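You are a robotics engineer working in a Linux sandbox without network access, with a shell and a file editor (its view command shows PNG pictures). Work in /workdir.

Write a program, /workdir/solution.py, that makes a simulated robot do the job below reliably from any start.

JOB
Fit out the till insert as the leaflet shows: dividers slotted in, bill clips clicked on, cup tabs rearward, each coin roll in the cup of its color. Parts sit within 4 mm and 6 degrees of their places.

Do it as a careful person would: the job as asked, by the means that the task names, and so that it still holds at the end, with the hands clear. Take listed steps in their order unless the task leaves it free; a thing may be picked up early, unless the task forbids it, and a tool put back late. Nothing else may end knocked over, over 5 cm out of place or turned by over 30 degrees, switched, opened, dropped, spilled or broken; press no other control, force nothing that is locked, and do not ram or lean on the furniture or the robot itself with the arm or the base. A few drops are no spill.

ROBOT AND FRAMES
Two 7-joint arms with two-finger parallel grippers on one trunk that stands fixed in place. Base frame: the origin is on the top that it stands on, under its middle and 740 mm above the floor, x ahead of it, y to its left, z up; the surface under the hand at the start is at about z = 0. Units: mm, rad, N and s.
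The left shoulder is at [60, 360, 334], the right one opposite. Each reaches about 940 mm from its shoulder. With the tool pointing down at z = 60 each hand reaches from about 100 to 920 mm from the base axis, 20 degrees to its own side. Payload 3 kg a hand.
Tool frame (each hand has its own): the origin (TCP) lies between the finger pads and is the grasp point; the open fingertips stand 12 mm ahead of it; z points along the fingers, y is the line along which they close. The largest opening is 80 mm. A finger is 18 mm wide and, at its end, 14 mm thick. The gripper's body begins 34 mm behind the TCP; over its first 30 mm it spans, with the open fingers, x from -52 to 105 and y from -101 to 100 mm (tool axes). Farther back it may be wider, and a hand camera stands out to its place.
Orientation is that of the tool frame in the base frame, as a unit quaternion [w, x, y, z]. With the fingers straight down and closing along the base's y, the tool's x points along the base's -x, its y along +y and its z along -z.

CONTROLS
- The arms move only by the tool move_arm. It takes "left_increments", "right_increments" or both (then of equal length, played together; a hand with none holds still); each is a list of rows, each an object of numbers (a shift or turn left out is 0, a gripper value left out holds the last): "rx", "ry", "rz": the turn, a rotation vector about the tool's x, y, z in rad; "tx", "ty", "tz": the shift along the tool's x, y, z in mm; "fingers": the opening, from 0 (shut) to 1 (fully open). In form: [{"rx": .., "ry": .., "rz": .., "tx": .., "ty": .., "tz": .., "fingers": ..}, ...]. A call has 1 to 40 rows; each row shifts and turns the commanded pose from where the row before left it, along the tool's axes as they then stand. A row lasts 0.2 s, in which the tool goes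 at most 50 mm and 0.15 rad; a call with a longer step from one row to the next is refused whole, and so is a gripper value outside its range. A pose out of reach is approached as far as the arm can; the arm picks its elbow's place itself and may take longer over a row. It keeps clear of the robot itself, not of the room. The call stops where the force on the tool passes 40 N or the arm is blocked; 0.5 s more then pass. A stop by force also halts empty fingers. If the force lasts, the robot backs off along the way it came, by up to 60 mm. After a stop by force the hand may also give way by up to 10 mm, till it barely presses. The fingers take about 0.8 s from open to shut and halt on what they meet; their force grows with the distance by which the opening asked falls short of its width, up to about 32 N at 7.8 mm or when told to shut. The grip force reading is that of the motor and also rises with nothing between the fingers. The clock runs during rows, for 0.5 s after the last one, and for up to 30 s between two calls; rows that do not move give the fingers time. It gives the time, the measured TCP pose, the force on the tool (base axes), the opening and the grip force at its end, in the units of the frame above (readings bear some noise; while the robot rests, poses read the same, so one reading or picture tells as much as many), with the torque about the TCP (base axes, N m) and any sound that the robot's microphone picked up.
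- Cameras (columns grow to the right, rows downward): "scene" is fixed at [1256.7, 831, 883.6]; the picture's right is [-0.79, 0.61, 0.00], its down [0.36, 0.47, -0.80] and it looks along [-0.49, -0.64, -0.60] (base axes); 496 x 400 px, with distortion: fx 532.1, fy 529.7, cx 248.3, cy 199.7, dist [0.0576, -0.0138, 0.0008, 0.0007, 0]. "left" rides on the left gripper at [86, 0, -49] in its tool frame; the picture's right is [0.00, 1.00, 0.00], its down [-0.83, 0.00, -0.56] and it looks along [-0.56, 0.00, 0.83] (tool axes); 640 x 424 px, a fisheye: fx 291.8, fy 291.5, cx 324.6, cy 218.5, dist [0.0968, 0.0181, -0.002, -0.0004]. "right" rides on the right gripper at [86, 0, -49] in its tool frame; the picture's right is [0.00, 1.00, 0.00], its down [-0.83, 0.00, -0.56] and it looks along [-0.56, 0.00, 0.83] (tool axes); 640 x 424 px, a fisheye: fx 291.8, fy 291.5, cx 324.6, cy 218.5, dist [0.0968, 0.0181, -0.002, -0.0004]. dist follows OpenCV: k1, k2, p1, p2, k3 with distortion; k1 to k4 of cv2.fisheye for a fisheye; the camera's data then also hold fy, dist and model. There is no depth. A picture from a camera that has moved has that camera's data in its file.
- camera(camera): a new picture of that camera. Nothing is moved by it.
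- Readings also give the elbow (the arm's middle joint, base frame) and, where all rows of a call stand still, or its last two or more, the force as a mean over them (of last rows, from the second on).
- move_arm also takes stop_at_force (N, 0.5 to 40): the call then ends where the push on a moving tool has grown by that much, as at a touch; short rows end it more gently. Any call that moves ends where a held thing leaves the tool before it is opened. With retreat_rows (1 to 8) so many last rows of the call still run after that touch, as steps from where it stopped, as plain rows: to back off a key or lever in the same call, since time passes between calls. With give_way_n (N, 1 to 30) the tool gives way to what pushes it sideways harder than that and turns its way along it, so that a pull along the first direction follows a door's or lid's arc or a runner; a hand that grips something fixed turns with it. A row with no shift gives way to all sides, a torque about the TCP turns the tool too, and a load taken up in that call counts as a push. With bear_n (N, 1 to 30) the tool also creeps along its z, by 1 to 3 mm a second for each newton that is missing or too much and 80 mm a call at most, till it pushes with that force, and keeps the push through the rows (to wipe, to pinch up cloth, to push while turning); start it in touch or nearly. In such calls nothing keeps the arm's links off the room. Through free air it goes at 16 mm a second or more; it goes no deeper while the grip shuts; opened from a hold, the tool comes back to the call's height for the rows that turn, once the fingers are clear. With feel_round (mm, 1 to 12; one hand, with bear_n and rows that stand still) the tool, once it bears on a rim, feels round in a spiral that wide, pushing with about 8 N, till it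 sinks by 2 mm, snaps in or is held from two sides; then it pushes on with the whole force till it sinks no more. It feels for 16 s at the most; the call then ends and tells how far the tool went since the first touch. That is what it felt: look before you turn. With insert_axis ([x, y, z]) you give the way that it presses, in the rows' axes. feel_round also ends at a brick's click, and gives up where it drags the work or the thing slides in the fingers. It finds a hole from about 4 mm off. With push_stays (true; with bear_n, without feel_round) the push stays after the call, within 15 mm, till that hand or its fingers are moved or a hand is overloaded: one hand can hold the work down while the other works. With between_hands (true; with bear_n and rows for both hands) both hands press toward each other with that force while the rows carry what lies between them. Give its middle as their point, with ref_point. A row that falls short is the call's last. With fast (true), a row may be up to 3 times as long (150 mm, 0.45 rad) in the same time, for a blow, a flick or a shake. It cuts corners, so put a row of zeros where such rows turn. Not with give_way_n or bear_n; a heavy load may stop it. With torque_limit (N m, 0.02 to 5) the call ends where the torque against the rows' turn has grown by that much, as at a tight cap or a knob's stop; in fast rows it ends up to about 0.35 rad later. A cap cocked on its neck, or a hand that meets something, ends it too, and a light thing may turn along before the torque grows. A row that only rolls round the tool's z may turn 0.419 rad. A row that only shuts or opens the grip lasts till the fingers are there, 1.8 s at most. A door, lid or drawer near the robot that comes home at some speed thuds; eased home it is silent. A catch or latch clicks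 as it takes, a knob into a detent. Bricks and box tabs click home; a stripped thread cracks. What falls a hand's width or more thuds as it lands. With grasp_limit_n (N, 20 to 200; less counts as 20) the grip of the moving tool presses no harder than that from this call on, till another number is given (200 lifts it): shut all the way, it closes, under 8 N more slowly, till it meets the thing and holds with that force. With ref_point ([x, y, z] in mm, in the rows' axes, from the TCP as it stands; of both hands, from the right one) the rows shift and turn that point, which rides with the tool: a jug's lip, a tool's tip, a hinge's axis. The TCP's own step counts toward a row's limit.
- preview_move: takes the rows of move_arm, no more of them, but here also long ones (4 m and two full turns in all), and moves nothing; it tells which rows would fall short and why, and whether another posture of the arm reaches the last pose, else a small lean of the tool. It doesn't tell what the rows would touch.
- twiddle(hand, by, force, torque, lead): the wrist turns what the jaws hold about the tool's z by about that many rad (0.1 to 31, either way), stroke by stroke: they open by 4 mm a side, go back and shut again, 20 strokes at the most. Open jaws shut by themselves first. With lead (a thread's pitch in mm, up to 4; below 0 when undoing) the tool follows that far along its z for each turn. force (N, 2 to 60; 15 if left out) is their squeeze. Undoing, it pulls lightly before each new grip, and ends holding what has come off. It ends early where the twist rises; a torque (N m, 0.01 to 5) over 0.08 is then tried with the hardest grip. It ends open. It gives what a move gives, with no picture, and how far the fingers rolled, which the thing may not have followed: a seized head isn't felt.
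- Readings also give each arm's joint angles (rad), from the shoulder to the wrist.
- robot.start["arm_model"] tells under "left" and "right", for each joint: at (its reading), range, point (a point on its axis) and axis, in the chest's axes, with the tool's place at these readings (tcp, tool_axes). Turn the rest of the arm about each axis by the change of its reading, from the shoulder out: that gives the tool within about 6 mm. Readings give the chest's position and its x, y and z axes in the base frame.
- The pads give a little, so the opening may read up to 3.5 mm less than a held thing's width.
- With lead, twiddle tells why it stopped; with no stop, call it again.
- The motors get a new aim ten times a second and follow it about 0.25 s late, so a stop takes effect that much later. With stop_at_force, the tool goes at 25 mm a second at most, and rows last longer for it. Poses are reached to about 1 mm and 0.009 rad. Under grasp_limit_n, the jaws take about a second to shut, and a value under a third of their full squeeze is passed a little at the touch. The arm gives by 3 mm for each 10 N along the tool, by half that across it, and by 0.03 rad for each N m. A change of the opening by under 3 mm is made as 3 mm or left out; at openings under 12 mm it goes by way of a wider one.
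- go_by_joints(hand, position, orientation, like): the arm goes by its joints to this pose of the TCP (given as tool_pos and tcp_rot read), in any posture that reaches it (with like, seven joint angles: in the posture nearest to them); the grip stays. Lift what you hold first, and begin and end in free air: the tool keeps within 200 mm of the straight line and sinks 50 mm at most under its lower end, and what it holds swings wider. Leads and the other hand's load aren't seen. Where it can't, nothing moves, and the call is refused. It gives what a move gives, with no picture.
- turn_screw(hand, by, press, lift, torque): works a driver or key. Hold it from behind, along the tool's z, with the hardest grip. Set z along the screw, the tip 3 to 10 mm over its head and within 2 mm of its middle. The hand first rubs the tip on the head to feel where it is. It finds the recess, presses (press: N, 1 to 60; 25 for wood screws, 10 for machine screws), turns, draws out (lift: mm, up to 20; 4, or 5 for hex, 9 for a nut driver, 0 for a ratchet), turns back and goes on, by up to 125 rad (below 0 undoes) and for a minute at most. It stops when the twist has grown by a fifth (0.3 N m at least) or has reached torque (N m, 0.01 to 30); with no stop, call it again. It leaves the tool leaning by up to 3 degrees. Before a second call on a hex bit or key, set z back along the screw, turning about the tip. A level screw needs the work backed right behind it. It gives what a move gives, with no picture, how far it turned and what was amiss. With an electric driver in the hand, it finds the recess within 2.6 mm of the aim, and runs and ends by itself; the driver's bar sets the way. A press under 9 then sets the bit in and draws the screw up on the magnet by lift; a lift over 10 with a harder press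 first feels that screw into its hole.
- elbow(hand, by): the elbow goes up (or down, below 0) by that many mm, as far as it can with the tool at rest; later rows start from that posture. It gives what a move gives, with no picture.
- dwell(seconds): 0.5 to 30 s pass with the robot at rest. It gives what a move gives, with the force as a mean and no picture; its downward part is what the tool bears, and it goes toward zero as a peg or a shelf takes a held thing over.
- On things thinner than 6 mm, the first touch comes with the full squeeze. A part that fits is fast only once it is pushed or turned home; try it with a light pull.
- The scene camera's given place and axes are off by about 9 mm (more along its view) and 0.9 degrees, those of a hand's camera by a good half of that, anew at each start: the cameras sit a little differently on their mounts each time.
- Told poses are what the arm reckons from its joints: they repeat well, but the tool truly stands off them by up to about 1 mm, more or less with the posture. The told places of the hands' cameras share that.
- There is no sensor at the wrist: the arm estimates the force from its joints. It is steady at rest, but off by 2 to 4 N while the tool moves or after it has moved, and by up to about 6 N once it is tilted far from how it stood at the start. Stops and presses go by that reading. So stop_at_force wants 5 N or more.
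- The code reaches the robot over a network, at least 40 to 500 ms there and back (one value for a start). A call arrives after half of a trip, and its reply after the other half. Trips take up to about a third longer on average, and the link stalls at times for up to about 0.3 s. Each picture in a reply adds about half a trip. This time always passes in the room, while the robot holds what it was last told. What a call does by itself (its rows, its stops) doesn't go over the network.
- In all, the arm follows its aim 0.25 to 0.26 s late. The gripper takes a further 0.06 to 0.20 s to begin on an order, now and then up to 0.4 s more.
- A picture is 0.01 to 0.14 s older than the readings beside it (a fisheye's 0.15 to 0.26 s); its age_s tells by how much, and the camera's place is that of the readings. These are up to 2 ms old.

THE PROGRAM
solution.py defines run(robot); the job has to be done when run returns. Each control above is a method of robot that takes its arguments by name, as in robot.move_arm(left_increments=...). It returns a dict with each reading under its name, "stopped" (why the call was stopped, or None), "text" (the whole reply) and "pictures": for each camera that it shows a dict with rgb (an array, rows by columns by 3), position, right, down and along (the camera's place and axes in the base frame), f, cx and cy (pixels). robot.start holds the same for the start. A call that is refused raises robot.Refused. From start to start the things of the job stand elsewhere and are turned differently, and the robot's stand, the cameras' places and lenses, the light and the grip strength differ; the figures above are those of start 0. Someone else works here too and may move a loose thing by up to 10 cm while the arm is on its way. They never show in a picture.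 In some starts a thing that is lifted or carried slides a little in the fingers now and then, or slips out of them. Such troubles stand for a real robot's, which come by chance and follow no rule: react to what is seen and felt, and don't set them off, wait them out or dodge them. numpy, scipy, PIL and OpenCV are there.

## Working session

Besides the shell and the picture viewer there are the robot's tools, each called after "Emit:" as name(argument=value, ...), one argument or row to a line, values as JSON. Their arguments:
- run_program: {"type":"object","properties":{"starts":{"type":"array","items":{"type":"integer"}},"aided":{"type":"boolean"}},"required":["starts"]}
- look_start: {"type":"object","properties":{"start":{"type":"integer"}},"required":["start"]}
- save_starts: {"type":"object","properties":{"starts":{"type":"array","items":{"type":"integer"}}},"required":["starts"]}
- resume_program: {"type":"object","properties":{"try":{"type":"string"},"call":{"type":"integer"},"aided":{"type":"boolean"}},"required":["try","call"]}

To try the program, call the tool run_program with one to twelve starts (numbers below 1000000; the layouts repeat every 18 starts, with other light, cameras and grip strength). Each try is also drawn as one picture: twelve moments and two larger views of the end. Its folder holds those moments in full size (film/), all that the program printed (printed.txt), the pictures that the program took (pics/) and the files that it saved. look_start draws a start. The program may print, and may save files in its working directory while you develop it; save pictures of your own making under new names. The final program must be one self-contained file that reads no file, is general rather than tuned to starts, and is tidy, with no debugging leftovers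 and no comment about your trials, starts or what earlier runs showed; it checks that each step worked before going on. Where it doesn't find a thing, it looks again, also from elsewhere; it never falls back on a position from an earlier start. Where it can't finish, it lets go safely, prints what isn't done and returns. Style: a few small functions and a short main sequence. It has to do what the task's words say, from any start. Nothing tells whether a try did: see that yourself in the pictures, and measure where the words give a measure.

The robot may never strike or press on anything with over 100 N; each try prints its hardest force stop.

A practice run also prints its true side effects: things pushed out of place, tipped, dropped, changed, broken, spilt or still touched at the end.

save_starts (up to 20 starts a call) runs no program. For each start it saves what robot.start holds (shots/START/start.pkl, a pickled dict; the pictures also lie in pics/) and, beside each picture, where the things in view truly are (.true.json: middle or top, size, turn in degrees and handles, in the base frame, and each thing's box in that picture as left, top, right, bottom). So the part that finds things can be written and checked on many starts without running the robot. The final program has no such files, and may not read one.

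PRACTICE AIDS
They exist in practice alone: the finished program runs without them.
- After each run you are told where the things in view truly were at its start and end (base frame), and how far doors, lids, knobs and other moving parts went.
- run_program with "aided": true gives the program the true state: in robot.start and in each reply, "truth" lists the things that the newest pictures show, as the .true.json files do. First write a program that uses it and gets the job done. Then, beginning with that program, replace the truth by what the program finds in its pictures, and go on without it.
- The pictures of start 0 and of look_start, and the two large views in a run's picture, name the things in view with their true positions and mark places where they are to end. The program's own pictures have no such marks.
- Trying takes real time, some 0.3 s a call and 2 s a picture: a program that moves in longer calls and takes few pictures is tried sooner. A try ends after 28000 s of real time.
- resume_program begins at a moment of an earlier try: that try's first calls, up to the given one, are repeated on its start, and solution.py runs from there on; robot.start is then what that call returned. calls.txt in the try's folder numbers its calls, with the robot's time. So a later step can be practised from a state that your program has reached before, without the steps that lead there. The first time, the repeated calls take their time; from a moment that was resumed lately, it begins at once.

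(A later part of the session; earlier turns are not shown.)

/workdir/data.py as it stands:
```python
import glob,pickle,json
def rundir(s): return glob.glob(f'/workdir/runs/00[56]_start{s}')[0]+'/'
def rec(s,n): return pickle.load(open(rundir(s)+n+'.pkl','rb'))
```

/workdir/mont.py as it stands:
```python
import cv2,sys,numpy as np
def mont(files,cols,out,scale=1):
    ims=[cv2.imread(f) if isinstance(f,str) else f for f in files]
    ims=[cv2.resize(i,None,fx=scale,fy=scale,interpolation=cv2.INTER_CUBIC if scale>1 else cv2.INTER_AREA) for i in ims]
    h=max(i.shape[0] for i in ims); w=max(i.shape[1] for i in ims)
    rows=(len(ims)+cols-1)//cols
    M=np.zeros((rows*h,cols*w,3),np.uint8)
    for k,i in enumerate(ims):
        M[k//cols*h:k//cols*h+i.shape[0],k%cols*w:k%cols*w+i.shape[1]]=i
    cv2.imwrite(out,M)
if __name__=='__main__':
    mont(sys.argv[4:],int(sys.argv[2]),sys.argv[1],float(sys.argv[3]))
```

```bash
cd /workdir; cat build.sh exp.sh lg.sh; cat dbg.py x8.py t_plan2.py kv.py kv2.py ck.py
```

```text
#!/bin/bash
cd /workdir; cat src/[a-z]_*.py "$@" > solution.py; python3 -m py_compile solution.py && wc -l solution.py
#!/bin/bash
# exp.sh tail.py : src + dbg + experiment that redefines _run
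cd /workdir; cat src/[a-z]_*.py dbg.py "$1" > solution.py; python3 -m py_compile solution.py
#!/bin/bash
# lg.sh run start from_time to_time
f=$(ls -d /workdir/runs/$(printf %03d $1)_start$2)/log.txt
awk -v a=$3 -v b=$4 '$1>=a && $1<=b' $f | grep -v -E "\.\. [a-z_]+ None stops so far: [0-9]+, the hardest at [0-9]+ N$" | sed -E 's/stopped in row ([0-9]+) \((left|right) hand\): the force on the tool changed by as much as was asked; the commanded pose now lies on the row.s line, as far along as the tool got/TOUCH r\1/g; s/ time: .*//; s/ +/ /g' | awk '/ kept /{printf " #%s", $4; next} {printf "\n%s", substr($0,1,'${W:-170}')}'; echo


# ---- dev only
import pickle, warnings
warnings.filterwarnings('ignore', 'Gimbal')
np.set_printoptions(suppress=True, precision=2, linewidth=200)
_LOG = open("log.txt", "w"); _N = [0]; _T = [0.0]; _TRUTH = {}; _CALLS = [0]
def _fmt(a):
    if isinstance(a, np.ndarray) and a.shape == (4, 4):
        return "<%.1f %.1f %.1f | %.1f %.1f %.1f>" % (*a[:3, 3], *Rotation.from_matrix(a[:3, :3]).as_euler("ZYX", degrees=True))
    if isinstance(a, np.ndarray): return "[" + " ".join("%.1f" % x for x in a.ravel()) + "]"
    if isinstance(a, (float, np.floating)): return "%.2f" % a
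    if isinstance(a, tuple): return "(" + " ".join(map(_fmt, a)) + ")"
    return str(a).replace("\n", " / ")
def log(*a):
    print("%4.0f c%d" % (_T[0], _CALLS[0]), *map(_fmt, a), file=_LOG, flush=True)
def keep(tag, views, parts):
    _N[0] += 1
    pickle.dump({"views": [dict(pic=v.picture, tool=v.tool, opening=v.opening, mount=v.mount.copy(), truth=v.truth) for v in views],
                 "parts": [(p.name, p.at) for p in parts]}, open("k%03d_%s.pkl" % (_N[0], tag), "wb"))
    log("   kept", _N[0], tag)
_vi = View.__init__
def _init(self, picture, tool, opening, mount, *more):
    _vi(self, picture, tool, opening, mount, *more); self.tool, self.picture, self.opening, self.truth = tool, dict(picture), opening, _TRUTH.get("last")
View.__init__ = _init
class _Spy:
    def __init__(self, robot): self._r = robot; self.start = robot.start; self.Refused = robot.Refused
    def __getattr__(self, name):
        f = getattr(self._r, name)
        def call(**k):
            try: r = f(**k)
            except self.Refused as e: _CALLS[0] += 1; log("refused", e); raise
            _T[0] = r.get("time", _T[0]); _CALLS[0] += 1
            text = r.get("text", "")
            odd = [l for l in text.split("\n") if not l.startswith(("left_", "right_", "time", "chest", "left joints", "right joints")) and l.strip()]
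            if name != "camera" and (odd or r.get("stopped")): log("      ..", name, r.get("stopped"), " / ".join(odd)[:300])
            if r.get("truth") and name == "camera":
                _TRUTH["before"] = _TRUTH.get("last", []); _TRUTH["last"] = r["truth"]
                for t in r["truth"]:
                    seen = _TRUTH.setdefault(t["name"], [])
                    if not any(norm(np.subtract(t["centre"], o["centre"])) < 1.5 and abs(t["yaw"] - o["yaw"]) < 1.5 for o in seen):
                        seen.append(t); log("      truth", t["name"], t["centre"], t["yaw"], t["tilt"])
            return r
        return call
import sys as _sys
_LAST = {}
def _wrap(owner, name, after):
    f = owner[name] if isinstance(owner, dict) else getattr(owner, name)
    def g(*a, **k):
        caller = _sys._getframe(1)
        r = f(*a, **k); after(r, caller, *a, **k); return r
    owner.__setitem__(name, g) if isinstance(owner, dict) else setattr(owner, name, g)
_G = globals()
def _on_fit(r, c, views, shape, at, *a, **k):
    if c.f_code.co_name == "fit_insert":
        log("insert", r[1], step_between(at, r[0])); keep("insert", views, [Part("insert", r[0])])
    if c.f_code.co_name == "take": _LAST["refit"] = views, at
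    _LAST.setdefault("fits", []).append(r); del _LAST["fits"][:-3]
_wrap(_G, "fit", _on_fit)
def _on_agreement(r, c, views, shape, at, *a):
    if c.f_code.co_name == "take":
        V, old = _LAST.pop("refit"); name = c.f_locals["part"].name
        log("refit", name, r, step_between(pose(*old[:3, 3]), at @ inv(old) @ pose(*old[:3, 3]))); keep("refit", V, [Part(name, at)])
    if c.f_code.co_name == "calibrate_camera": log("calibrated", r, step_between(np.eye(4), views[0].mount), at)
_wrap(_G, "agreement", _on_agreement)
def _on_examine(r, c, views, *a, **k):
    if c.f_code.co_name == "find_insert": log("find insert", r.score, r.at)
    if "offset_at_home" in c.f_code.co_qualname: _LAST.setdefault("home", []).append(r)
_wrap(_G, "examine", _on_examine)
def _on_home(r, c, cell, views, k):
    p = max(_LAST.pop("home"), key=lambda p: p.score)
    log("home?", p.name, p.score, step_between(cell.insert.at @ STEPS[k].seat, p.at), r is not None); keep("home", views, [p])
_wrap(_G, "offset_at_home", _on_home)
def _on_search(r, c, views, name, centre, *a):
    if c.f_code.co_name == "parts_in":
        log("survey", c.f_back.f_locals["y"], name, *[(round(p.score, 2), p.at) for p in r[:c.f_back.f_locals["wanted"][name] + 1] if p.score > .25])
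        if _LAST.get("sv") != id(views[0]): _LAST["sv"] = id(views[0]); keep("survey", views, [])
_wrap(_G, "search", _on_search)
_wrap(_G, "fallen_cups", lambda r, c, v, name, *a: log("fallen", name, *[(round(p.score, 2), p.at) for p in r]))
_wrap(_G, "choose", lambda r, c, cell, n: log("grasp", r[0], r[1].name, rate(cell, r[1], r[2], STEPS[r[0]].seat) - r[2].cost, r[1].at, r[2].tool, r[2][1:]))
_wrap(_G, "shut", lambda r, c, arm, g: log("closed", c.f_locals["part"].name, arm.opening, step_between(c.f_locals["target"], arm.tool)))
_measure = Hold.measure
def _m(self, view, *a):
    before = self.grip; _LAST["fits"] = []
    try: _measure(self, view, *a)
    finally:
        sc = [s for at, s in _LAST["fits"] if at is self.part.at]
        if sc: log("in hand", self.part.name, sc[0], step_between(np.eye(4), self.grip @ inv(before)), "w", self.arm.opening); keep("hand", [view], [Part(self.part.name, self.part.at)])
Hold.measure = _m
def _on_ease(r, c, arm, *a, **k):
    n, L = c.f_code.co_name, c.f_locals
    if n == "seat_divider": log("stage", L["stage"], r, step_between(L["seat"], arm.hold.at))
    elif n.startswith("seat_"): log("down", r, step_between(L["seat"], arm.hold.at))
    elif n == "take" and not r: log("touched early", step_between(L["target"], arm.tool))
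    elif n in ("put_down", "push_roll"): log(n, r, arm.tool)
_wrap(Arm, "ease", _on_ease)
_wrap(Arm, "let_go", lambda r, c, arm: log("let go", c.f_code.co_name))
Trouble.__init__ = lambda self, text: log("TROUBLE", text)
_run = run
def run(robot):
    spy = _Spy(robot); _run(spy)
    if "last" not in _TRUTH: return
    T = spy.camera(camera="scene")["truth"]; T += [t for t in _TRUTH["before"] if t["name"] not in [u["name"] for u in T]]
    ins = [t for t in T if t["name"] == "till insert"][0]; I = pose(*ins["centre"][:2], 0, ins["yaw"] - 90)
    C = {"nickel": -87, "dime": -29, "quarter": 29, "dollar": 87}; worst = {}
    for t in T:
        w = t["name"].split(); p = place(inv(I), t["centre"]); dy = (t["yaw"] - ins["yaw"] + 180) % 360 - 180
        if w[-1] in ("tray", "insert"): continue
        S = {"long": [(41.7, 0, 22)], "short": [(-41, y, 22) for y in SLOT_YS], "bill": [(-86, y, 29) for y in STUD_YS]}.get(w[0]) or [(95, C[w[0]], 31 if w[1] == "cup" else 20)]
        if w[0] == "short": dy -= 90
        if w[0] == "short" or w[1] == "roll": dy = (dy + 90) % 180 - 90
        d = min(norm((p - s) * (1, 1, 0.3 if w[1] == "roll" else 1)) for s in S); k = w[-1]
        worst[k] = np.maximum(worst.get(k, (0, 0, 0))[:2], (d, max(abs(dy), 0 if k == "roll" else t["tilt"]))).tolist() + [worst.get(k, (0, 0, 0))[2] + 1]
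    print("VERDICT", " ".join("%s x%d %.1fmm %.0fdeg;" % (k, v[2], v[0], v[1]) for k, v in worst.items()))

_dropped = set(); _line_up = line_up; _rng = []
def line_up(cell, hold, seat, height):
    if hold.part.kind == "roll" and hold.part.name not in _dropped and len(_dropped) < 3:
        _dropped.add(hold.part.name); arm = hold.arm
        if not _rng: _rng.append(np.random.default_rng(int(abs(cell.insert.at[1, 3]) * 1000)))
        rng = _rng[0]
        at = cell.insert.at @ pose(rng.uniform(-70, 20), rng.uniform(-110, 110), 0, rng.normal(0, 25))
        goal = min((hold.tool_for(at @ pose(yaw=y)) for y in (0, 180)), key=lambda T: abs(arm.winding(T)))
        arm.travel(raised(goal, CARRY - goal[2, 3])); arm.grip(arm.opening + 8); arm.robot.dwell(seconds=2); arm.grip(0)
        log("DROP", hold.part.name); hold.check()
    return _line_up(cell, hold, seat, height)
from dd import *
class A:
    def __init__(s,sign): s.sign=sign
    bearing=Arm.bearing; winding=Arm.winding
R={(s,n):(name,at) for s,n,name,at in pickle.load(open('tumble.pkl','rb'))}
for (s,n),(name,at) in R.items():
    V,P=load(38,s,n); cell=Cell.__new__(Cell); cell.left,cell.right=A(1),A(-1); cell.insert=Part(*P[1]); cell.failed=[]
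    cell.done={k for k,st in enumerate(STEPS) if st.name in [p[0] for p in P[2:]]}
    part=Part(name,at,.7); cell.loose=[part]
    for nm in [f'{c} {k}' for c in CUP_YS for k in ('roll',)]:
        cell.loose+=[p for p in search(V,nm,P[0][1][:3,3])[:1] if p.score>.55]
    k=[k for k,st in enumerate(STEPS) if st.name==name][0]
    try:
        k,p,g=choose(cell,{k}); tool=p.at@g.tool
        room=gap(place(tool,hand_points(g.opening,g.width)),blocks_of([cell.insert]+cell.seated()+cell.around(part))+[TABLE])
        print(s,n,name,'tilt %.0f'%np.degrees(np.arccos(at[2,2])),'w',g.width,'slant %.0f lean %.0f room %.1f z %.0f wind %.0f'%(lean(g.tool),lean(tool),room,tool[2,3],cell.arm_for(at).winding(tool)),'cam up' if tool[2,0]>0 else 'cam down')
    except Trouble as t: print(s,n,name,t)
from dev import *
def rdir(r,s=None):
    return sorted(glob.glob(f'/workdir/runs/{int(r):03d}_start{s if s else "*"}'))[0]+'/'
def load(r,s,n):
    k=pickle.load(open(glob.glob(rdir(r,s)+'k%03d_*.pkl'%n)[0],'rb'))
    V=[View(v['pic'],v['tool'],v['opening'],v['mount']) for v in k['views']]
    for a,b in zip(V,k['views']): a.truth=b['truth']
    return V,k['parts']
if __name__=='__main__':
    r,s=sys.argv[1:3]; ims=[]; K=float(os.environ.get('K',1))
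    for a in sys.argv[3:]:
        n=int(a.rstrip('a')); V,P=load(r,s,n)
        for v in (V if a.endswith('a') else V[-1:]):
            im=draw(v,[(SHAPES[nm],at) for nm,at in P],K=K,crop=bool(os.environ.get('C')),g=.7).copy(); cv2.putText(im,str(n),(5,20),0,.7,(0,255,255),2); ims.append(im)
    mont(ims,int(os.environ.get('N',3)),'v/a.png')
from kv import *
ims=[]; K=float(os.environ.get('K',1))
for a in sys.argv[1:]:
    f=a.split(':'); r,s,n=f[:3]; V,P=load(r,s,int(n)); v=V[int(f[3]) if len(f)>3 else -1]
    im=draw(v,[(SHAPES[nm],at) for nm,at in P] if not os.environ.get('RAW') else [],K=K,crop=bool(os.environ.get('C')),g=.7).copy(); cv2.putText(im,a,(5,20),0,.7,(0,255,255),2); ims.append(im)
mont(ims,int(os.environ.get('N',3)),'v/a.png')
import sys,numpy as np
# per line: start, then x y z yaw for: insert long short short (cup roll)x4 clip x3
for l in sys.stdin:
    v=l.split()
    if not v: continue
    A=np.array(v[1:],float).reshape(15,4); I=A[0]; a=np.radians(I[3]-90); R=np.array([[np.cos(a),np.sin(a)],[-np.sin(a),np.cos(a)]])
    P=(A[:,:2]-I[:2])@R.T; D=(A[:,3]-I[3]+180)%360-180; E=[];G=[]
    def add(i,S,z,d): E.append(min(np.linalg.norm(np.r_[P[i]-s,A[i,2]-z]) for s in S)); G.append(abs(d))
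    add(1,[(41.7,0)],22,D[1])
    for i in (2,3): add(i,[(-41,-38.7),(-41,38.7)],22,D[i]%180-90)
    for k,(y,z) in enumerate(zip((-87,-29,29,87),(19,17.5,20.5,22))):
        add(4+2*k,[(95,y)],31,D[4+2*k]); add(5+2*k,[(95,y)],z,(D[5+2*k]+90)%180-90)
    for i in (12,13,14): add(i,[(-86,y) for y in (-77.3,0,77.3)],29,D[i])
    ok=max(E)<4 and max(G)<6 and abs(P[2,1]-P[3,1])>70 and np.diff(np.sort(P[12:,1])).min()>70
    print(v[0],'worst %.1f mm (item %d), %.0f deg'%(max(E),np.argmax(E),max(G)),'OK' if ok else 'FAIL')
```

```bash
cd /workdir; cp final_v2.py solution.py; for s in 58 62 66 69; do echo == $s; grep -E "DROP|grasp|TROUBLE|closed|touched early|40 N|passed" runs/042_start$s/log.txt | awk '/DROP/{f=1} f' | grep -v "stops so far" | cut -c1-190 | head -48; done
```

```text
== 58
 726 c473 DROP blue roll
 726 c473 TROUBLE the blue roll is not in the hand
 813 c524 grasp 11 green roll 3.87 <488.8 440.8 13.7 | 0.2 0.5 0.0> <0.0 0.0 8.0 | 180.0 0.0 180.0> (27.00 19.00 0)
 834 c539 closed green roll 18.10 [0.2 -0.9 -0.1 0.1 -0.0 -0.1]
 845 c545 DROP green roll
 845 c545 TROUBLE the green roll is not in the hand
 932 c595 grasp 12 orange roll 3.69 <481.6 353.2 17.1 | 101.5 0.0 0.0> <-10.0 0.0 8.0 | -0.0 0.0 180.0> (41.00 25.00 0)
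 955 c610 closed orange roll 24.40 [0.1 -0.0 -0.5 -0.1 -0.1 -0.2]
 967 c616 DROP orange roll
 967 c616 TROUBLE the orange roll is not in the hand
1050 c666 grasp 13 grey roll 3.91 <618.7 -150.2 18.1 | -3.7 -0.1 0.0> <0.0 0.0 8.0 | 180.0 0.0 180.0> (43.00 27.00 0)
1074 c682 closed grey roll 26.60 [0.7 -0.6 -1.0 0.2 0.0 0.2]
1104 c702 grasp 10 blue roll 0.24 <436.6 -56.9 17.7 | 1.8 -0.3 0.0> <0.0 4.0 8.0 | -90.0 0.0 180.0> (79 66 3)
1122 c715 touched early [0.0 -1.1 -2.6 -0.5 0.2 0.3]
1124 c717 closed blue roll 65.50 [-0.1 0.3 -3.6 -0.3 0.1 0.4]
1142 c723 TROUBLE the blue roll lay badly and was put aside
1230 c782 grasp 10 blue roll 3.57 <453.7 -487.9 12.7 | 179.6 -0.5 0.0> <0.0 0.0 8.0 | -0.0 0.0 180.0> (38.00 22.00 0)
1252 c798 closed blue roll 21.50 [-0.7 0.4 0.2 0.0 0.0 0.1]
1284 c818 grasp 11 green roll -0.93 <501.4 74.0 14.7 | -0.2 -0.3 0.0> <10.0 0.0 8.0 | 180.0 0.0 180.0> (35.00 19.00 0)
1330 c842 TROUBLE the fingers catch on something
1396 c884 grasp 11 green roll -1.95 <502.1 76.4 13.6 | 3.4 1.8 -0.0> <10.0 0.0 8.0 | -0.0 0.0 180.0> (35.00 19.00 0)
1444 c907 TROUBLE the fingers catch on something
1515 c949 grasp 11 green roll -0.57 <501.5 73.3 15.6 | -179.7 0.5 0.0> <0.0 0.0 8.0 | 180.0 0.0 180.0> (35.00 19.00 0)
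1561 c970 closed green roll 21.10 [0.4 -0.6 -4.3 -0.5 -0.2 -0.2]
1562 c971 TROUBLE the green roll is not in the hand
1654 c1025 grasp 12 orange roll -0.42 <491.6 -24.1 18.5 | -166.1 -0.1 -0.0> <10.0 0.0 8.0 | -0.0 0.0 180.0> (33.00 25.00 0)
1676 c1040 touched early [-0.5 0.1 -7.7 0.0 -0.2 -0.1]
1676 c1040 TROUBLE something is in the way of the orange roll
1743 c1082 grasp 11 green roll -1.43 <504.5 73.8 15.9 | 178.2 -1.4 0.0> <10.0 0.0 8.0 | -0.0 0.0 180.0> (35.00 19.00 0)
1768 c1096 touched early [-0.4 -0.2 -7.5 0.3 -0.1 0.3]
1768 c1096 TROUBLE something is in the way of the green roll
1833 c1138 grasp 12 orange roll -1.25 <492.0 -23.2 19.7 | -167.7 2.2 -0.0> <10.0 0.0 8.0 | 180.0 0.0 180.0> (33.00 25.00 0)
1848 c1144 TROUBLE the orange roll is not where it was
1917 c1185 grasp 11 green roll -1.80 <502.6 72.5 14.8 | 178.6 -0.2 0.0> <10.0 0.0 8.0 | 180.0 0.0 180.0> (35.00 19.00 0)
1944 c1199 touched early [0.6 0.6 -3.4 -0.3 -0.1 0.2]
1946 c1201 closed green roll 17.80 [0.5 0.6 -4.5 -0.2 -0.1 0.2]
2068 c1262 TROUBLE the green roll does not go home
2169 c1318 grasp 12 orange roll -1.78 <492.0 -22.7 18.1 | 13.7 -0.1 0.0> <0.0 0.0 8.0 | 180.0 0.0 180.0> (33.00 25.00 0)
2192 c1334 closed orange roll 24.40 [0.3 -0.7 -0.3 -0.0 -0.1 -0.3]
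2259 c1378 grasp 11 green roll -2.07 <501.9 71.9 15.0 | 179.6 0.5 0.0> <10.0 0.0 8.0 | 180.0 0.0 180.0> (35.00 19.00 0)
2286 c1392 touched early [0.4 0.2 -2.7 -0.2 0.2 -0.1]
2288 c1394 closed green roll 17.80 [-0.4 -0.5 -3.6 -0.2 0.2 0.1]
2457 c1488 grasp 1 short divider 4.12 <459.7 12.5 5.6 | -174.8 -0.1 -0.6> <0.0 0.0 31.0 | 180.0 0.0 180.0> (20 4 0)
2481 c1504 closed short divider 3.30 [0.1 -0.2 0.6 0.1 -0.0 0.0]
2597 c1580 grasp 2 short divider -11.86 <465.6 -71.2 0.0 | 1.1 -0.6 0.5> <0.0 0.0 31.0 | 180.0 0.0 180.0> (20 4 0)
2620 c1596 closed short divider 4.80 [0.4 0.0 -0.6 0.6 0.0 0.1]
2621 c1597 TROUBLE the short divider is not in the hand
2690 c1641 grasp 2 short divider -0.67 <426.8 -18.7 10.5 | 178.5 0.2 -2.7> <0.0 0.0 31.0 | -0.0 0.0 180.0> (20 4 0)
== 62
 745 c479 DROP blue roll
 745 c479 TROUBLE the blue roll is not in the hand
 810 c520 grasp 11 green roll 3.89 <501.7 438.7 13.9 | 2.0 0.1 -0.0> <0.0 0.0 8.0 | 180.0 0.0 180.0> (27.00 19.00 0)
 837 c535 closed green roll 18.00 [-0.4 0.5 -0.3 -0.0 0.0 -0.2]
 849 c541 DROP green roll
 849 c541 TROUBLE the green roll is not in the hand
 918 c582 grasp 12 orange roll 4.04 <504.7 378.7 17.0 | 2.7 -0.7 -0.0> <0.0 0.0 8.0 | 180.0 0.0 180.0> (41.00 25.00 0)
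 945 c597 closed orange roll 24.30 [0.8 -0.4 -0.0 -0.0 0.3 0.3]
 954 c603 DROP orange roll
 954 c603 TROUBLE the orange roll is not in the hand
1038 c653 grasp 13 grey roll 3.92 <570.4 -149.0 18.4 | 18.2 -0.7 0.0> <10.0 0.0 8.0 | 180.0 0.0 180.0> (43.00 27.00 0)
1060 c669 closed grey roll 27.00 [-0.7 -0.3 -0.2 -0.1 0.1 0.2]
1090 c689 grasp 10 blue roll -1.93 <510.5 116.2 15.6 | -21.2 0.9 0.0> <0.0 0.0 8.0 | 180.0 0.0 180.0> (38.00 22.00 0)
1111 c704 touched early [-0.5 -0.4 -28.1 -0.3 0.1 0.3]
1111 c704 TROUBLE something is in the way of the blue roll
1196 c755 grasp 11 green roll -1.18 <507.8 1.2 14.6 | -4.2 -0.3 -0.0> <-10.0 0.0 8.0 | 180.0 0.0 180.0> (35.00 19.00 0)
1217 c770 touched early [-0.2 0.1 -30.6 -0.1 0.1 0.1]
1217 c770 TROUBLE something is in the way of the green roll
1306 c821 grasp 11 green roll -1.69 <507.7 0.5 14.6 | -4.1 -0.8 -0.0> <0.0 0.0 8.0 | 180.0 0.0 180.0> (27.00 19.00 0)
1329 c836 touched early [0.6 0.4 -30.8 -0.1 -0.3 -0.1]
1329 c836 TROUBLE something is in the way of the green roll
1410 c887 grasp 11 green roll -1.21 <507.6 1.3 14.6 | 177.6 -0.9 0.0> <-10.0 0.0 8.0 | 180.0 0.0 180.0> (27.00 19.00 0)
1432 c902 touched early [-0.1 -0.9 -31.0 0.3 -0.1 -0.3]
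1432 c902 TROUBLE something is in the way of the green roll
1516 c953 grasp 10 blue roll -1.91 <512.2 118.5 14.6 | 164.1 0.7 0.0> <-10.0 0.0 8.0 | -0.0 0.0 180.0> (38.00 22.00 0)
1534 c967 touched early [0.0 -0.5 -29.1 0.4 0.1 0.1]
1534 c967 TROUBLE something is in the way of the blue roll
1617 c1018 grasp 11 green roll -1.64 <507.8 1.4 14.5 | -4.4 0.1 0.0> <10.0 0.0 8.0 | 180.0 0.0 180.0> (27.00 19.00 0)
1638 c1033 touched early [0.2 1.1 -30.9 0.2 0.1 -0.1]
1638 c1033 TROUBLE something is in the way of the green roll
1728 c1084 grasp 11 green roll -1.70 <507.8 0.6 14.4 | 176.1 0.4 0.0> <0.0 0.0 8.0 | 180.0 0.0 180.0> (27.00 19.00 0)
1751 c1099 touched early [0.0 -0.2 -30.6 -0.3 -0.2 0.0]
1751 c1099 TROUBLE something is in the way of the green roll
1836 c1150 grasp 10 blue roll -2.22 <511.7 118.5 15.4 | -21.0 0.1 0.0> <0.0 0.0 8.0 | -0.0 0.0 180.0> (30.00 22.00 0)
1856 c1164 touched early [0.8 0.7 -29.1 -0.1 0.0 -0.1]
1856 c1164 TROUBLE something is in the way of the blue roll
1945 c1215 grasp 10 blue roll -2.06 <512.5 118.4 14.8 | -15.7 -0.8 0.0> <-10.0 0.0 8.0 | 180.0 0.0 180.0> (38.00 22.00 0)
1963 c1229 touched early [-0.0 -0.7 -29.0 0.4 -0.2 0.1]
1963 c1229 TROUBLE something is in the way of the blue roll
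2046 c1280 grasp 10 blue roll -2.48 <512.2 117.1 14.9 | 164.3 2.5 0.0> <10.0 0.0 8.0 | 180.0 0.0 180.0> (38.00 22.00 0)
2066 c1292 touched early [0.3 0.3 -28.7 0.2 -0.2 0.2]
2066 c1292 TROUBLE something is in the way of the blue roll
2066 c1292 TROUBLE too many attempts have failed
== 66
 677 c448 DROP blue roll
 677 c448 TROUBLE the blue roll is not in the hand
 740 c489 grasp 11 green roll 3.84 <512.7 328.3 14.5 | -0.1 -0.4 0.0> <0.0 0.0 8.0 | 180.0 0.0 180.0> (27.00 19.00 0)
 764 c502 closed green roll 18.10 [0.2 0.5 0.0 -0.3 -0.0 0.1]
 775 c508 DROP green roll
 775 c508 TROUBLE the green roll is not in the hand
 862 c559 grasp 10 blue roll 3.58 <533.2 -117.1 16.2 | -145.2 0.4 0.0> <10.0 0.0 8.0 | -0.0 0.0 180.0> (30.00 22.00 0)
 883 c574 closed blue roll 21.40 [-0.3 -0.5 -1.1 -0.1 0.1 -0.1]
 911 c594 grasp 12 orange roll 3.75 <512.7 269.6 17.1 | -179.8 0.2 0.0> <0.0 0.0 8.0 | -0.0 0.0 180.0> (41.00 25.00 0)
 932 c610 closed orange roll 24.30 [0.3 0.7 -0.6 0.2 -0.1 0.2]
 943 c616 DROP orange roll
 943 c616 TROUBLE the orange roll is not in the hand
1024 c667 grasp 13 grey roll 3.96 <600.2 -248.3 17.4 | -1.2 -0.0 -0.0> <10.0 0.0 8.0 | 180.0 0.0 180.0> (43.00 27.00 0)
1044 c682 closed grey roll 27.00 [0.2 -0.7 0.0 -0.3 0.2 -0.1]
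1073 c702 grasp 12 orange roll 1.63 <493.2 -151.3 16.3 | -176.4 0.7 0.0> <0.0 -4.0 12.0 | 90.0 0.0 -180.0> (79 66 3)
1091 c717 closed orange roll 65.80 [0.2 -0.2 -0.6 -0.2 0.0 -0.1]
1108 c723 TROUBLE the orange roll lay badly and was put aside
1198 c786 grasp 12 orange roll 3.64 <475.7 -582.7 14.5 | 179.6 -0.1 0.0> <0.0 0.0 8.0 | -0.0 0.0 180.0> (41.00 25.00 0)
1219 c801 closed orange roll 24.30 [0.5 -0.8 0.4 0.0 0.0 0.1]
1317 c869 grasp 11 green roll -13.61 <481.7 15.2 13.6 | 155.2 -0.0 0.0> <0.0 0.0 8.0 | -0.0 0.0 180.0> (35.00 19.00 0)
1335 c883 touched early [0.1 -0.8 -30.5 -0.1 0.3 -0.0]
1335 c883 TROUBLE something is in the way of the green roll
1436 c954 grasp 11 green roll -13.32 <482.1 15.6 15.1 | 154.6 -0.3 0.0> <10.0 0.0 8.0 | -0.0 0.0 180.0> (35.00 19.00 0)
1444 c959 TROUBLE the green roll is not where it was
1550 c1029 grasp 11 green roll -13.05 <481.0 10.0 15.2 | -16.0 -1.2 -0.0> <10.0 0.0 8.0 | 180.0 0.0 180.0> (35.00 19.00 0)
1558 c1034 TROUBLE the green roll is not where it was
1620 c1075 grasp 11 green roll -2.07 <482.1 10.1 15.1 | -10.7 -0.1 0.0> <-10.0 0.0 8.0 | -0.0 0.0 180.0> (35.00 19.00 0)
1633 c1080 TROUBLE the green roll is not where it was
1739 c1150 grasp 11 green roll -13.82 <481.7 15.6 13.6 | 155.3 0.0 0.0> <0.0 0.0 8.0 | 180.0 0.0 180.0> (35.00 19.00 0)
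1759 c1164 touched early [-0.1 0.6 -27.8 -0.3 0.2 0.2]
1759 c1164 TROUBLE something is in the way of the green roll
1866 c1235 grasp 11 green roll -13.84 <482.1 15.6 14.8 | 154.7 -0.0 0.0> <-10.0 0.0 8.0 | 180.0 0.0 180.0> (35.00 19.00 0)
1885 c1249 touched early [-0.4 1.0 -29.4 -0.1 -0.1 0.0]
1885 c1249 TROUBLE something is in the way of the green roll
1991 c1320 grasp 11 green roll -13.90 <481.2 9.8 15.1 | -15.8 -0.7 -0.0> <0.0 4.0 8.0 | 90.0 0.0 -180.0> (79 66 3)
2005 c1330 TROUBLE the green roll is not where it was
2065 c1371 grasp 11 green roll -1.95 <482.2 10.1 14.9 | -10.2 -0.3 0.0> <-10.0 0.0 8.0 | 180.0 0.0 180.0> (35.00 19.00 0)
2078 c1376 TROUBLE the green roll is not where it was
2186 c1446 grasp 11 green roll -15.45 <482.2 15.1 14.0 | -25.0 -0.7 0.0> <0.0 0.0 8.0 | -90.0 0.0 180.0> (79 66 3)
2194 c1450 TROUBLE the green roll is not where it was
2295 c1519 grasp 11 green roll -16.74 <482.1 15.6 14.5 | -25.3 -0.3 -0.0> <0.0 0.0 8.0 | 180.0 0.0 180.0> (35.00 19.00 0)
2309 c1529 TROUBLE the green roll is not where it was
2309 c1529 TROUBLE too many attempts have failed
== 69
 786 c500 DROP blue roll
 786 c500 TROUBLE the blue roll is not in the hand
 866 c550 grasp 12 orange roll 3.65 <522.3 334.6 16.2 | 147.9 0.4 0.0> <0.0 0.0 8.0 | -0.0 0.0 180.0> (41.00 25.00 0)
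 886 c565 closed orange roll 24.60 [0.2 0.9 -0.6 -0.3 -0.3 0.2]
 887 c566 TROUBLE the orange roll is not in the hand
 955 c608 grasp 13 grey roll 3.85 <598.2 -142.1 17.8 | -179.9 0.2 0.0> <0.0 0.0 8.0 | -0.0 0.0 180.0> (43.00 27.00 0)
 985 c624 closed grey roll 27.00 [0.4 0.2 -0.4 0.0 -0.1 -0.1]
 996 c630 DROP grey roll
 996 c630 TROUBLE the grey roll is not in the hand
1079 c680 grasp 11 green roll 1.04 <542.6 473.6 14.2 | 179.9 -1.1 0.0> <10.0 0.0 8.0 | -0.0 0.0 180.0> (35.00 19.00 0)
1099 c695 closed green roll 18.00 [0.3 -1.2 -1.5 -0.3 -0.0 0.1]
1100 c696 TROUBLE the green roll is not in the hand
1170 c738 grasp 10 blue roll 3.04 <500.5 -36.3 19.4 | -24.0 4.8 0.0> <-10.0 0.0 8.0 | 180.0 0.0 180.0> (30.00 22.00 0)
1199 c753 touched early [0.1 0.4 -1.7 0.5 -0.0 0.1]
1201 c755 closed blue roll 21.60 [-0.5 -0.9 -2.7 0.5 -0.0 0.1]
1238 c780 grasp 12 orange roll 1.69 <533.1 351.4 16.7 | 147.8 0.6 0.0> <0.0 0.0 8.0 | -0.0 0.0 180.0> (41.00 25.00 0)
1259 c796 closed orange roll 24.60 [0.4 -0.4 0.2 0.4 -0.2 0.1]
1270 c802 DROP orange roll
1270 c802 TROUBLE the orange roll is not in the hand
1351 c852 grasp 11 green roll -0.51 <537.8 477.6 14.6 | -7.2 0.9 0.0> <0.0 0.0 8.0 | -0.0 0.0 180.0> (35.00 19.00 0)
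1374 c866 closed green roll 18.00 [0.2 0.8 -1.5 -0.2 0.0 0.0]
1406 c886 grasp 12 orange roll 0.53 <514.1 136.3 17.7 | -4.2 -0.3 0.0> <10.0 0.0 8.0 | 180.0 0.0 180.0> (33.00 25.00 0)
1424 c900 touched early [-0.6 -0.3 -24.3 0.2 0.3 0.0]
1424 c900 TROUBLE something is in the way of the orange roll
1504 c951 grasp 12 orange roll -2.04 <513.9 136.1 17.5 | -4.4 -0.2 0.0> <10.0 0.0 8.0 | -0.0 0.0 180.0> (33.00 25.00 0)
1525 c965 touched early [-0.0 0.2 -23.1 -0.4 -0.1 -0.3]
1525 c965 TROUBLE something is in the way of the orange roll
1590 c1007 grasp 13 grey roll -1.75 <437.6 148.0 19.7 | -176.1 -2.0 0.0> <0.0 0.0 8.0 | 180.0 0.0 180.0> (43.00 27.00 0)
1617 c1021 touched early [-0.0 -0.2 -21.7 -0.1 0.2 -0.1]
1617 c1021 TROUBLE something is in the way of the grey roll
1697 c1072 grasp 13 grey roll -1.19 <437.3 148.9 18.7 | 2.7 0.2 0.0> <-10.0 0.0 8.0 | 180.0 0.0 180.0> (43.00 27.00 0)
1715 c1086 touched early [-0.1 0.2 -21.5 0.2 -0.2 -0.1]
1715 c1086 TROUBLE something is in the way of the grey roll
1784 c1128 grasp 13 grey roll -1.26 <437.8 148.4 20.0 | 2.9 0.6 -0.0> <0.0 0.0 8.0 | 180.0 0.0 180.0> (43.00 27.00 0)
1808 c1142 touched early [-0.6 0.0 -21.1 -0.5 0.0 0.1]
1808 c1142 TROUBLE something is in the way of the grey roll
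1889 c1193 grasp 12 orange roll -2.39 <514.3 136.2 17.4 | 178.1 1.3 0.0> <0.0 0.0 8.0 | 180.0 0.0 180.0> (33.00 25.00 0)
1909 c1207 touched early [-0.2 -0.2 -23.2 -0.1 0.2 -0.0]
1909 c1207 TROUBLE something is in the way of the orange roll
1976 c1249 grasp 12 orange roll -2.43 <514.4 136.6 17.5 | -3.1 -0.6 0.0> <0.0 0.0 8.0 | 180.0 0.0 180.0> (41.00 25.00 0)
1999 c1263 touched early [0.6 -0.4 -23.6 -0.2 -0.4 0.0]
1999 c1263 TROUBLE something is in the way of the orange roll
2077 c1314 grasp 12 orange roll -1.43 <514.1 137.5 17.9 | -4.1 -0.4 0.0> <-10.0 0.0 8.0 | 180.0 0.0 180.0> (41.00 25.00 0)
2095 c1328 touched early [-0.2 -0.2 -23.2 -0.1 0.1 -0.1]
2095 c1328 TROUBLE something is in the way of the orange roll
2176 c1379 grasp 13 grey roll -1.97 <437.5 150.0 19.5 | -177.0 0.6 0.0> <10.0 0.0 8.0 | 180.0 0.0 180.0> (35.00 27.00 0)
2197 c1393 touched early [-0.2 0.1 -21.0 0.1 0.2 -0.4]
2197 c1393 TROUBLE something is in the way of the grey roll
```

```bash
cd /workdir; for s in 58 62 66 69; do echo == $s; awk '/DROP/{f=1} f' runs/042_start$s/log.txt | grep -E "kept.*refit|grasp" | grep -B1 kept | grep -v "^--" | paste - - 2>/dev/null | grep -E "grasp.*roll -?[0-9]" | awk '{print $1,$5,$7,$(NF-1)}' | head -9 | tr '\n' ';'; echo; done; cat dd.py dev.py | head -50; grep -h " grasp " runs/03[0145]_*/log.txt | sed -E 's/.* grasp [0-9]+ ([a-z]+ )?(divider|clip|cup|roll) (-?[0-9.]+).*/\2 \3/' | sort -k1,1 -k2,2n | awk '{c[$1]++; if (c[$1]<=6) printf "%s %s; ", $1,$2}'
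```

```text
== 58
813 green 3.87 84;828 refit c595 25.00;1050 grey 3.91 102;1068 refit c702 66;1230 blue 3.57 117;1246 refit c818 19.00;1396 green -1.95 130;1416 refit c949 19.00;1654 orange -0.42 147;
== 62
810 green 3.89 83;831 refit c582 25.00;1038 grey 3.92 100;1054 refit c689 22.00;1196 green -1.18 115;1213 refit c821 19.00;1410 green -1.21 133;1428 refit c953 22.00;1617 green -1.64 151;
== 66
740 green 3.84 80;760 refit c559 22.00;911 orange 3.75 95;926 refit c667 27.00;1073 orange 1.63 110;1085 refit c786 25.00;1317 green -13.61 130;1331 refit c954 19.00;1444 refit c1029 19.00;
== 69
866 orange 3.65 89;880 refit c608 27.00;1079 green 1.04 106;1093 refit c738 22.00;1238 orange 1.69 122;1253 refit c852 19.00;1406 orange 0.53 137;1420 refit c951 25.00;1590 grey -1.75 154;
from kv import *
import re
NM={"blue":"nickel","green":"dime","orange":"quarter","grey":"dollar"}
def cases():
    out=[]
    for d in sorted(glob.glob('runs/038_*')):
        r,s=re.findall(r'\d+',d)
        for k in sorted(glob.glob(d+'/k*_drop.pkl')):
            n=int(re.findall(r'k(\d+)_',k)[0]); K=pickle.load(open(k,'rb')); name,c=K['parts'][0]
            T=[t for v in K['views'] for t in v['truth'] if t['name']==NM[name.split()[0]]+' cup']
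            if T and abs(T[0]['centre'][1]-c[1,3])<=160: out.append((s,n,name,T[0]))
    return out
if __name__=='__main__':
    ims=[]
    for s,n,name,t in cases():
        if t['tilt']<45: continue
        V,P=load(38,s,n)
        for v in (V[0],V[2]):
            u=v.pixels(np.array([t['centre']]))[0].astype(int); im=np.pad(v.rgb,((60,60),(60,60),(0,0)))[u[1]:u[1]+120,u[0]:u[0]+120,::-1]
            im=cv2.resize((255*(im/255)**.7).astype(np.uint8),None,fx=2.6,fy=2.6,interpolation=cv2.INTER_CUBIC); cv2.putText(im,f"{s}:{n} {t['tilt']}",(3,16),0,.55,(0,255,255),2); ims.append(im)
    print(len(cases()),t); mont(ims,6,'v/a.png')
import glob,pickle,os,sys,time
os.environ['OPENBLAS_NUM_THREADS']='1'
for f in sorted(glob.glob('/workdir/src/[a-z]_*.py')): exec(compile(open(f).read(),f,'exec'))
from data import rec,rundir
from mont import mont
np.set_printoptions(suppress=True,precision=2,linewidth=160)
def toolof(read,h):
    T=pose(*read[h+'_tool_pos']); q=read[h+'_tcp_rot']; T[:3,:3]=Rotation.from_quat([q[1],q[2],q[3],q[0]]).as_matrix(); return T
def getview(s,n,mount):
    r=rec(s,n); h='left' if n[0]=='L' else 'right'
    return View(r['pic'],toolof(r['read'],h),80,mount)
def truth(s):
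    out={}
    for n in ['L0','LT0','LT1','LT2','RT0','RT1','RT2']:
        for t in rec(s,n)['truth']: out[(t['name'],round(t['centre'][0]/6),round(t['centre'][1]/6))]=t
    return list(out.values())
def draw(view,items,K=2,crop=True,g=0.6,pad=25):
    im=(255*(view.rgb/255)**g).astype(np.uint8)[:,:,::-1]; im=cv2.resize(im,None,fx=K,fy=K,interpolation=cv2.INTER_CUBIC); A=[]
    for shape,at in items:
        t=Trace(view,shape,at,2)
        for q in (t.pixels+.5)*K: cv2.circle(im,(int(q[0]),int(q[1])),1,(0,255,255),-1); A.append(q)
    if crop and A:
        A=np.array(A); lo=np.maximum(A.min(0)-pad,0).astype(int); hi=(A.max(0)+pad).astype(int); im=im[lo[1]:hi[1],lo[0]:hi[0]]
    return im
clip -2.87; clip -2.29; clip -1.11; clip -1.01; clip -0.59; clip -0.58; cup 3.30; cup 4.41; cup 4.91; cup 4.97; cup 4.98; cup 4.99; divider 0.76; divider 1.38; divider 1.47; divider 1.55; divider 1.81; divider 2.05; roll 1.24; roll 1.40; roll 1.69; roll 2.42; roll 2.47; roll 3.30; 
```

```bash
cd /workdir; for s in 58 62 66 69; do echo -n "$s: "; awk '/DROP/{f=1} f' runs/042_start$s/log.txt | awk '/ grasp /{g=$1" "$5" "$7} /kept.*refit/{if(g!="")printf "%s #%s; ", g,$4; g=""}' | cut -c1-330; echo; done; C= K=0.8 N=3 python3 kv2.py 42:58:122 42:62:106 42:62:115 42:66:130 42:69:137 42:69:154
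```

```text
58: 813 green 3.87 #84; 932 orange 3.69 #93; 1050 grey 3.91 #102; 1104 blue 0.24 #108; 1230 blue 3.57 #117; 1284 green -0.93 #123; 1396 green -1.95 #130; 1515 green -0.57 #138; 1654 orange -0.42 #147; 1743 green -1.43 #155; 1833 orange -1.25 #163; 1917 green -1.80 #170; 2169 orange -1.78 #187; 2259 green -2.07 #196; 2457 short 4.12 

62: 810 green 3.89 #83; 918 orange 4.04 #91; 1038 grey 3.92 #100; 1090 blue -1.93 #106; 1196 green -1.18 #115; 1306 green -1.69 #124; 1410 green -1.21 #133; 1516 blue -1.91 #142; 1617 green -1.64 #151; 1728 green -1.70 #160; 1836 blue -2.22 #169; 1945 blue -2.06 #178; 2046 blue -2.48 #187; 

66: 740 green 3.84 #80; 862 blue 3.58 #89; 911 orange 3.75 #95; 1024 grey 3.96 #104; 1073 orange 1.63 #110; 1198 orange 3.64 #119; 1317 green -13.61 #130; 1436 green -13.32 #141; 1550 green -13.05 #151; 1620 green -2.07 #158; 1739 green -13.82 #168; 1866 green -13.84 #179; 1991 green -13.90 #190; 2065 green -1.95 #198; 2186 green -1

69: 866 orange 3.65 #89; 955 grey 3.85 #97; 1079 green 1.04 #106; 1170 blue 3.04 #114; 1238 orange 1.69 #122; 1351 green -0.51 #131; 1406 orange 0.53 #137; 1504 orange -2.04 #146; 1590 grey -1.75 #154; 1697 grey -1.19 #163; 1784 grey -1.26 #171; 1889 orange -2.39 #180; 1976 orange -2.43 #188; 2077 orange -1.43 #197; 2176 grey -1.97 
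```

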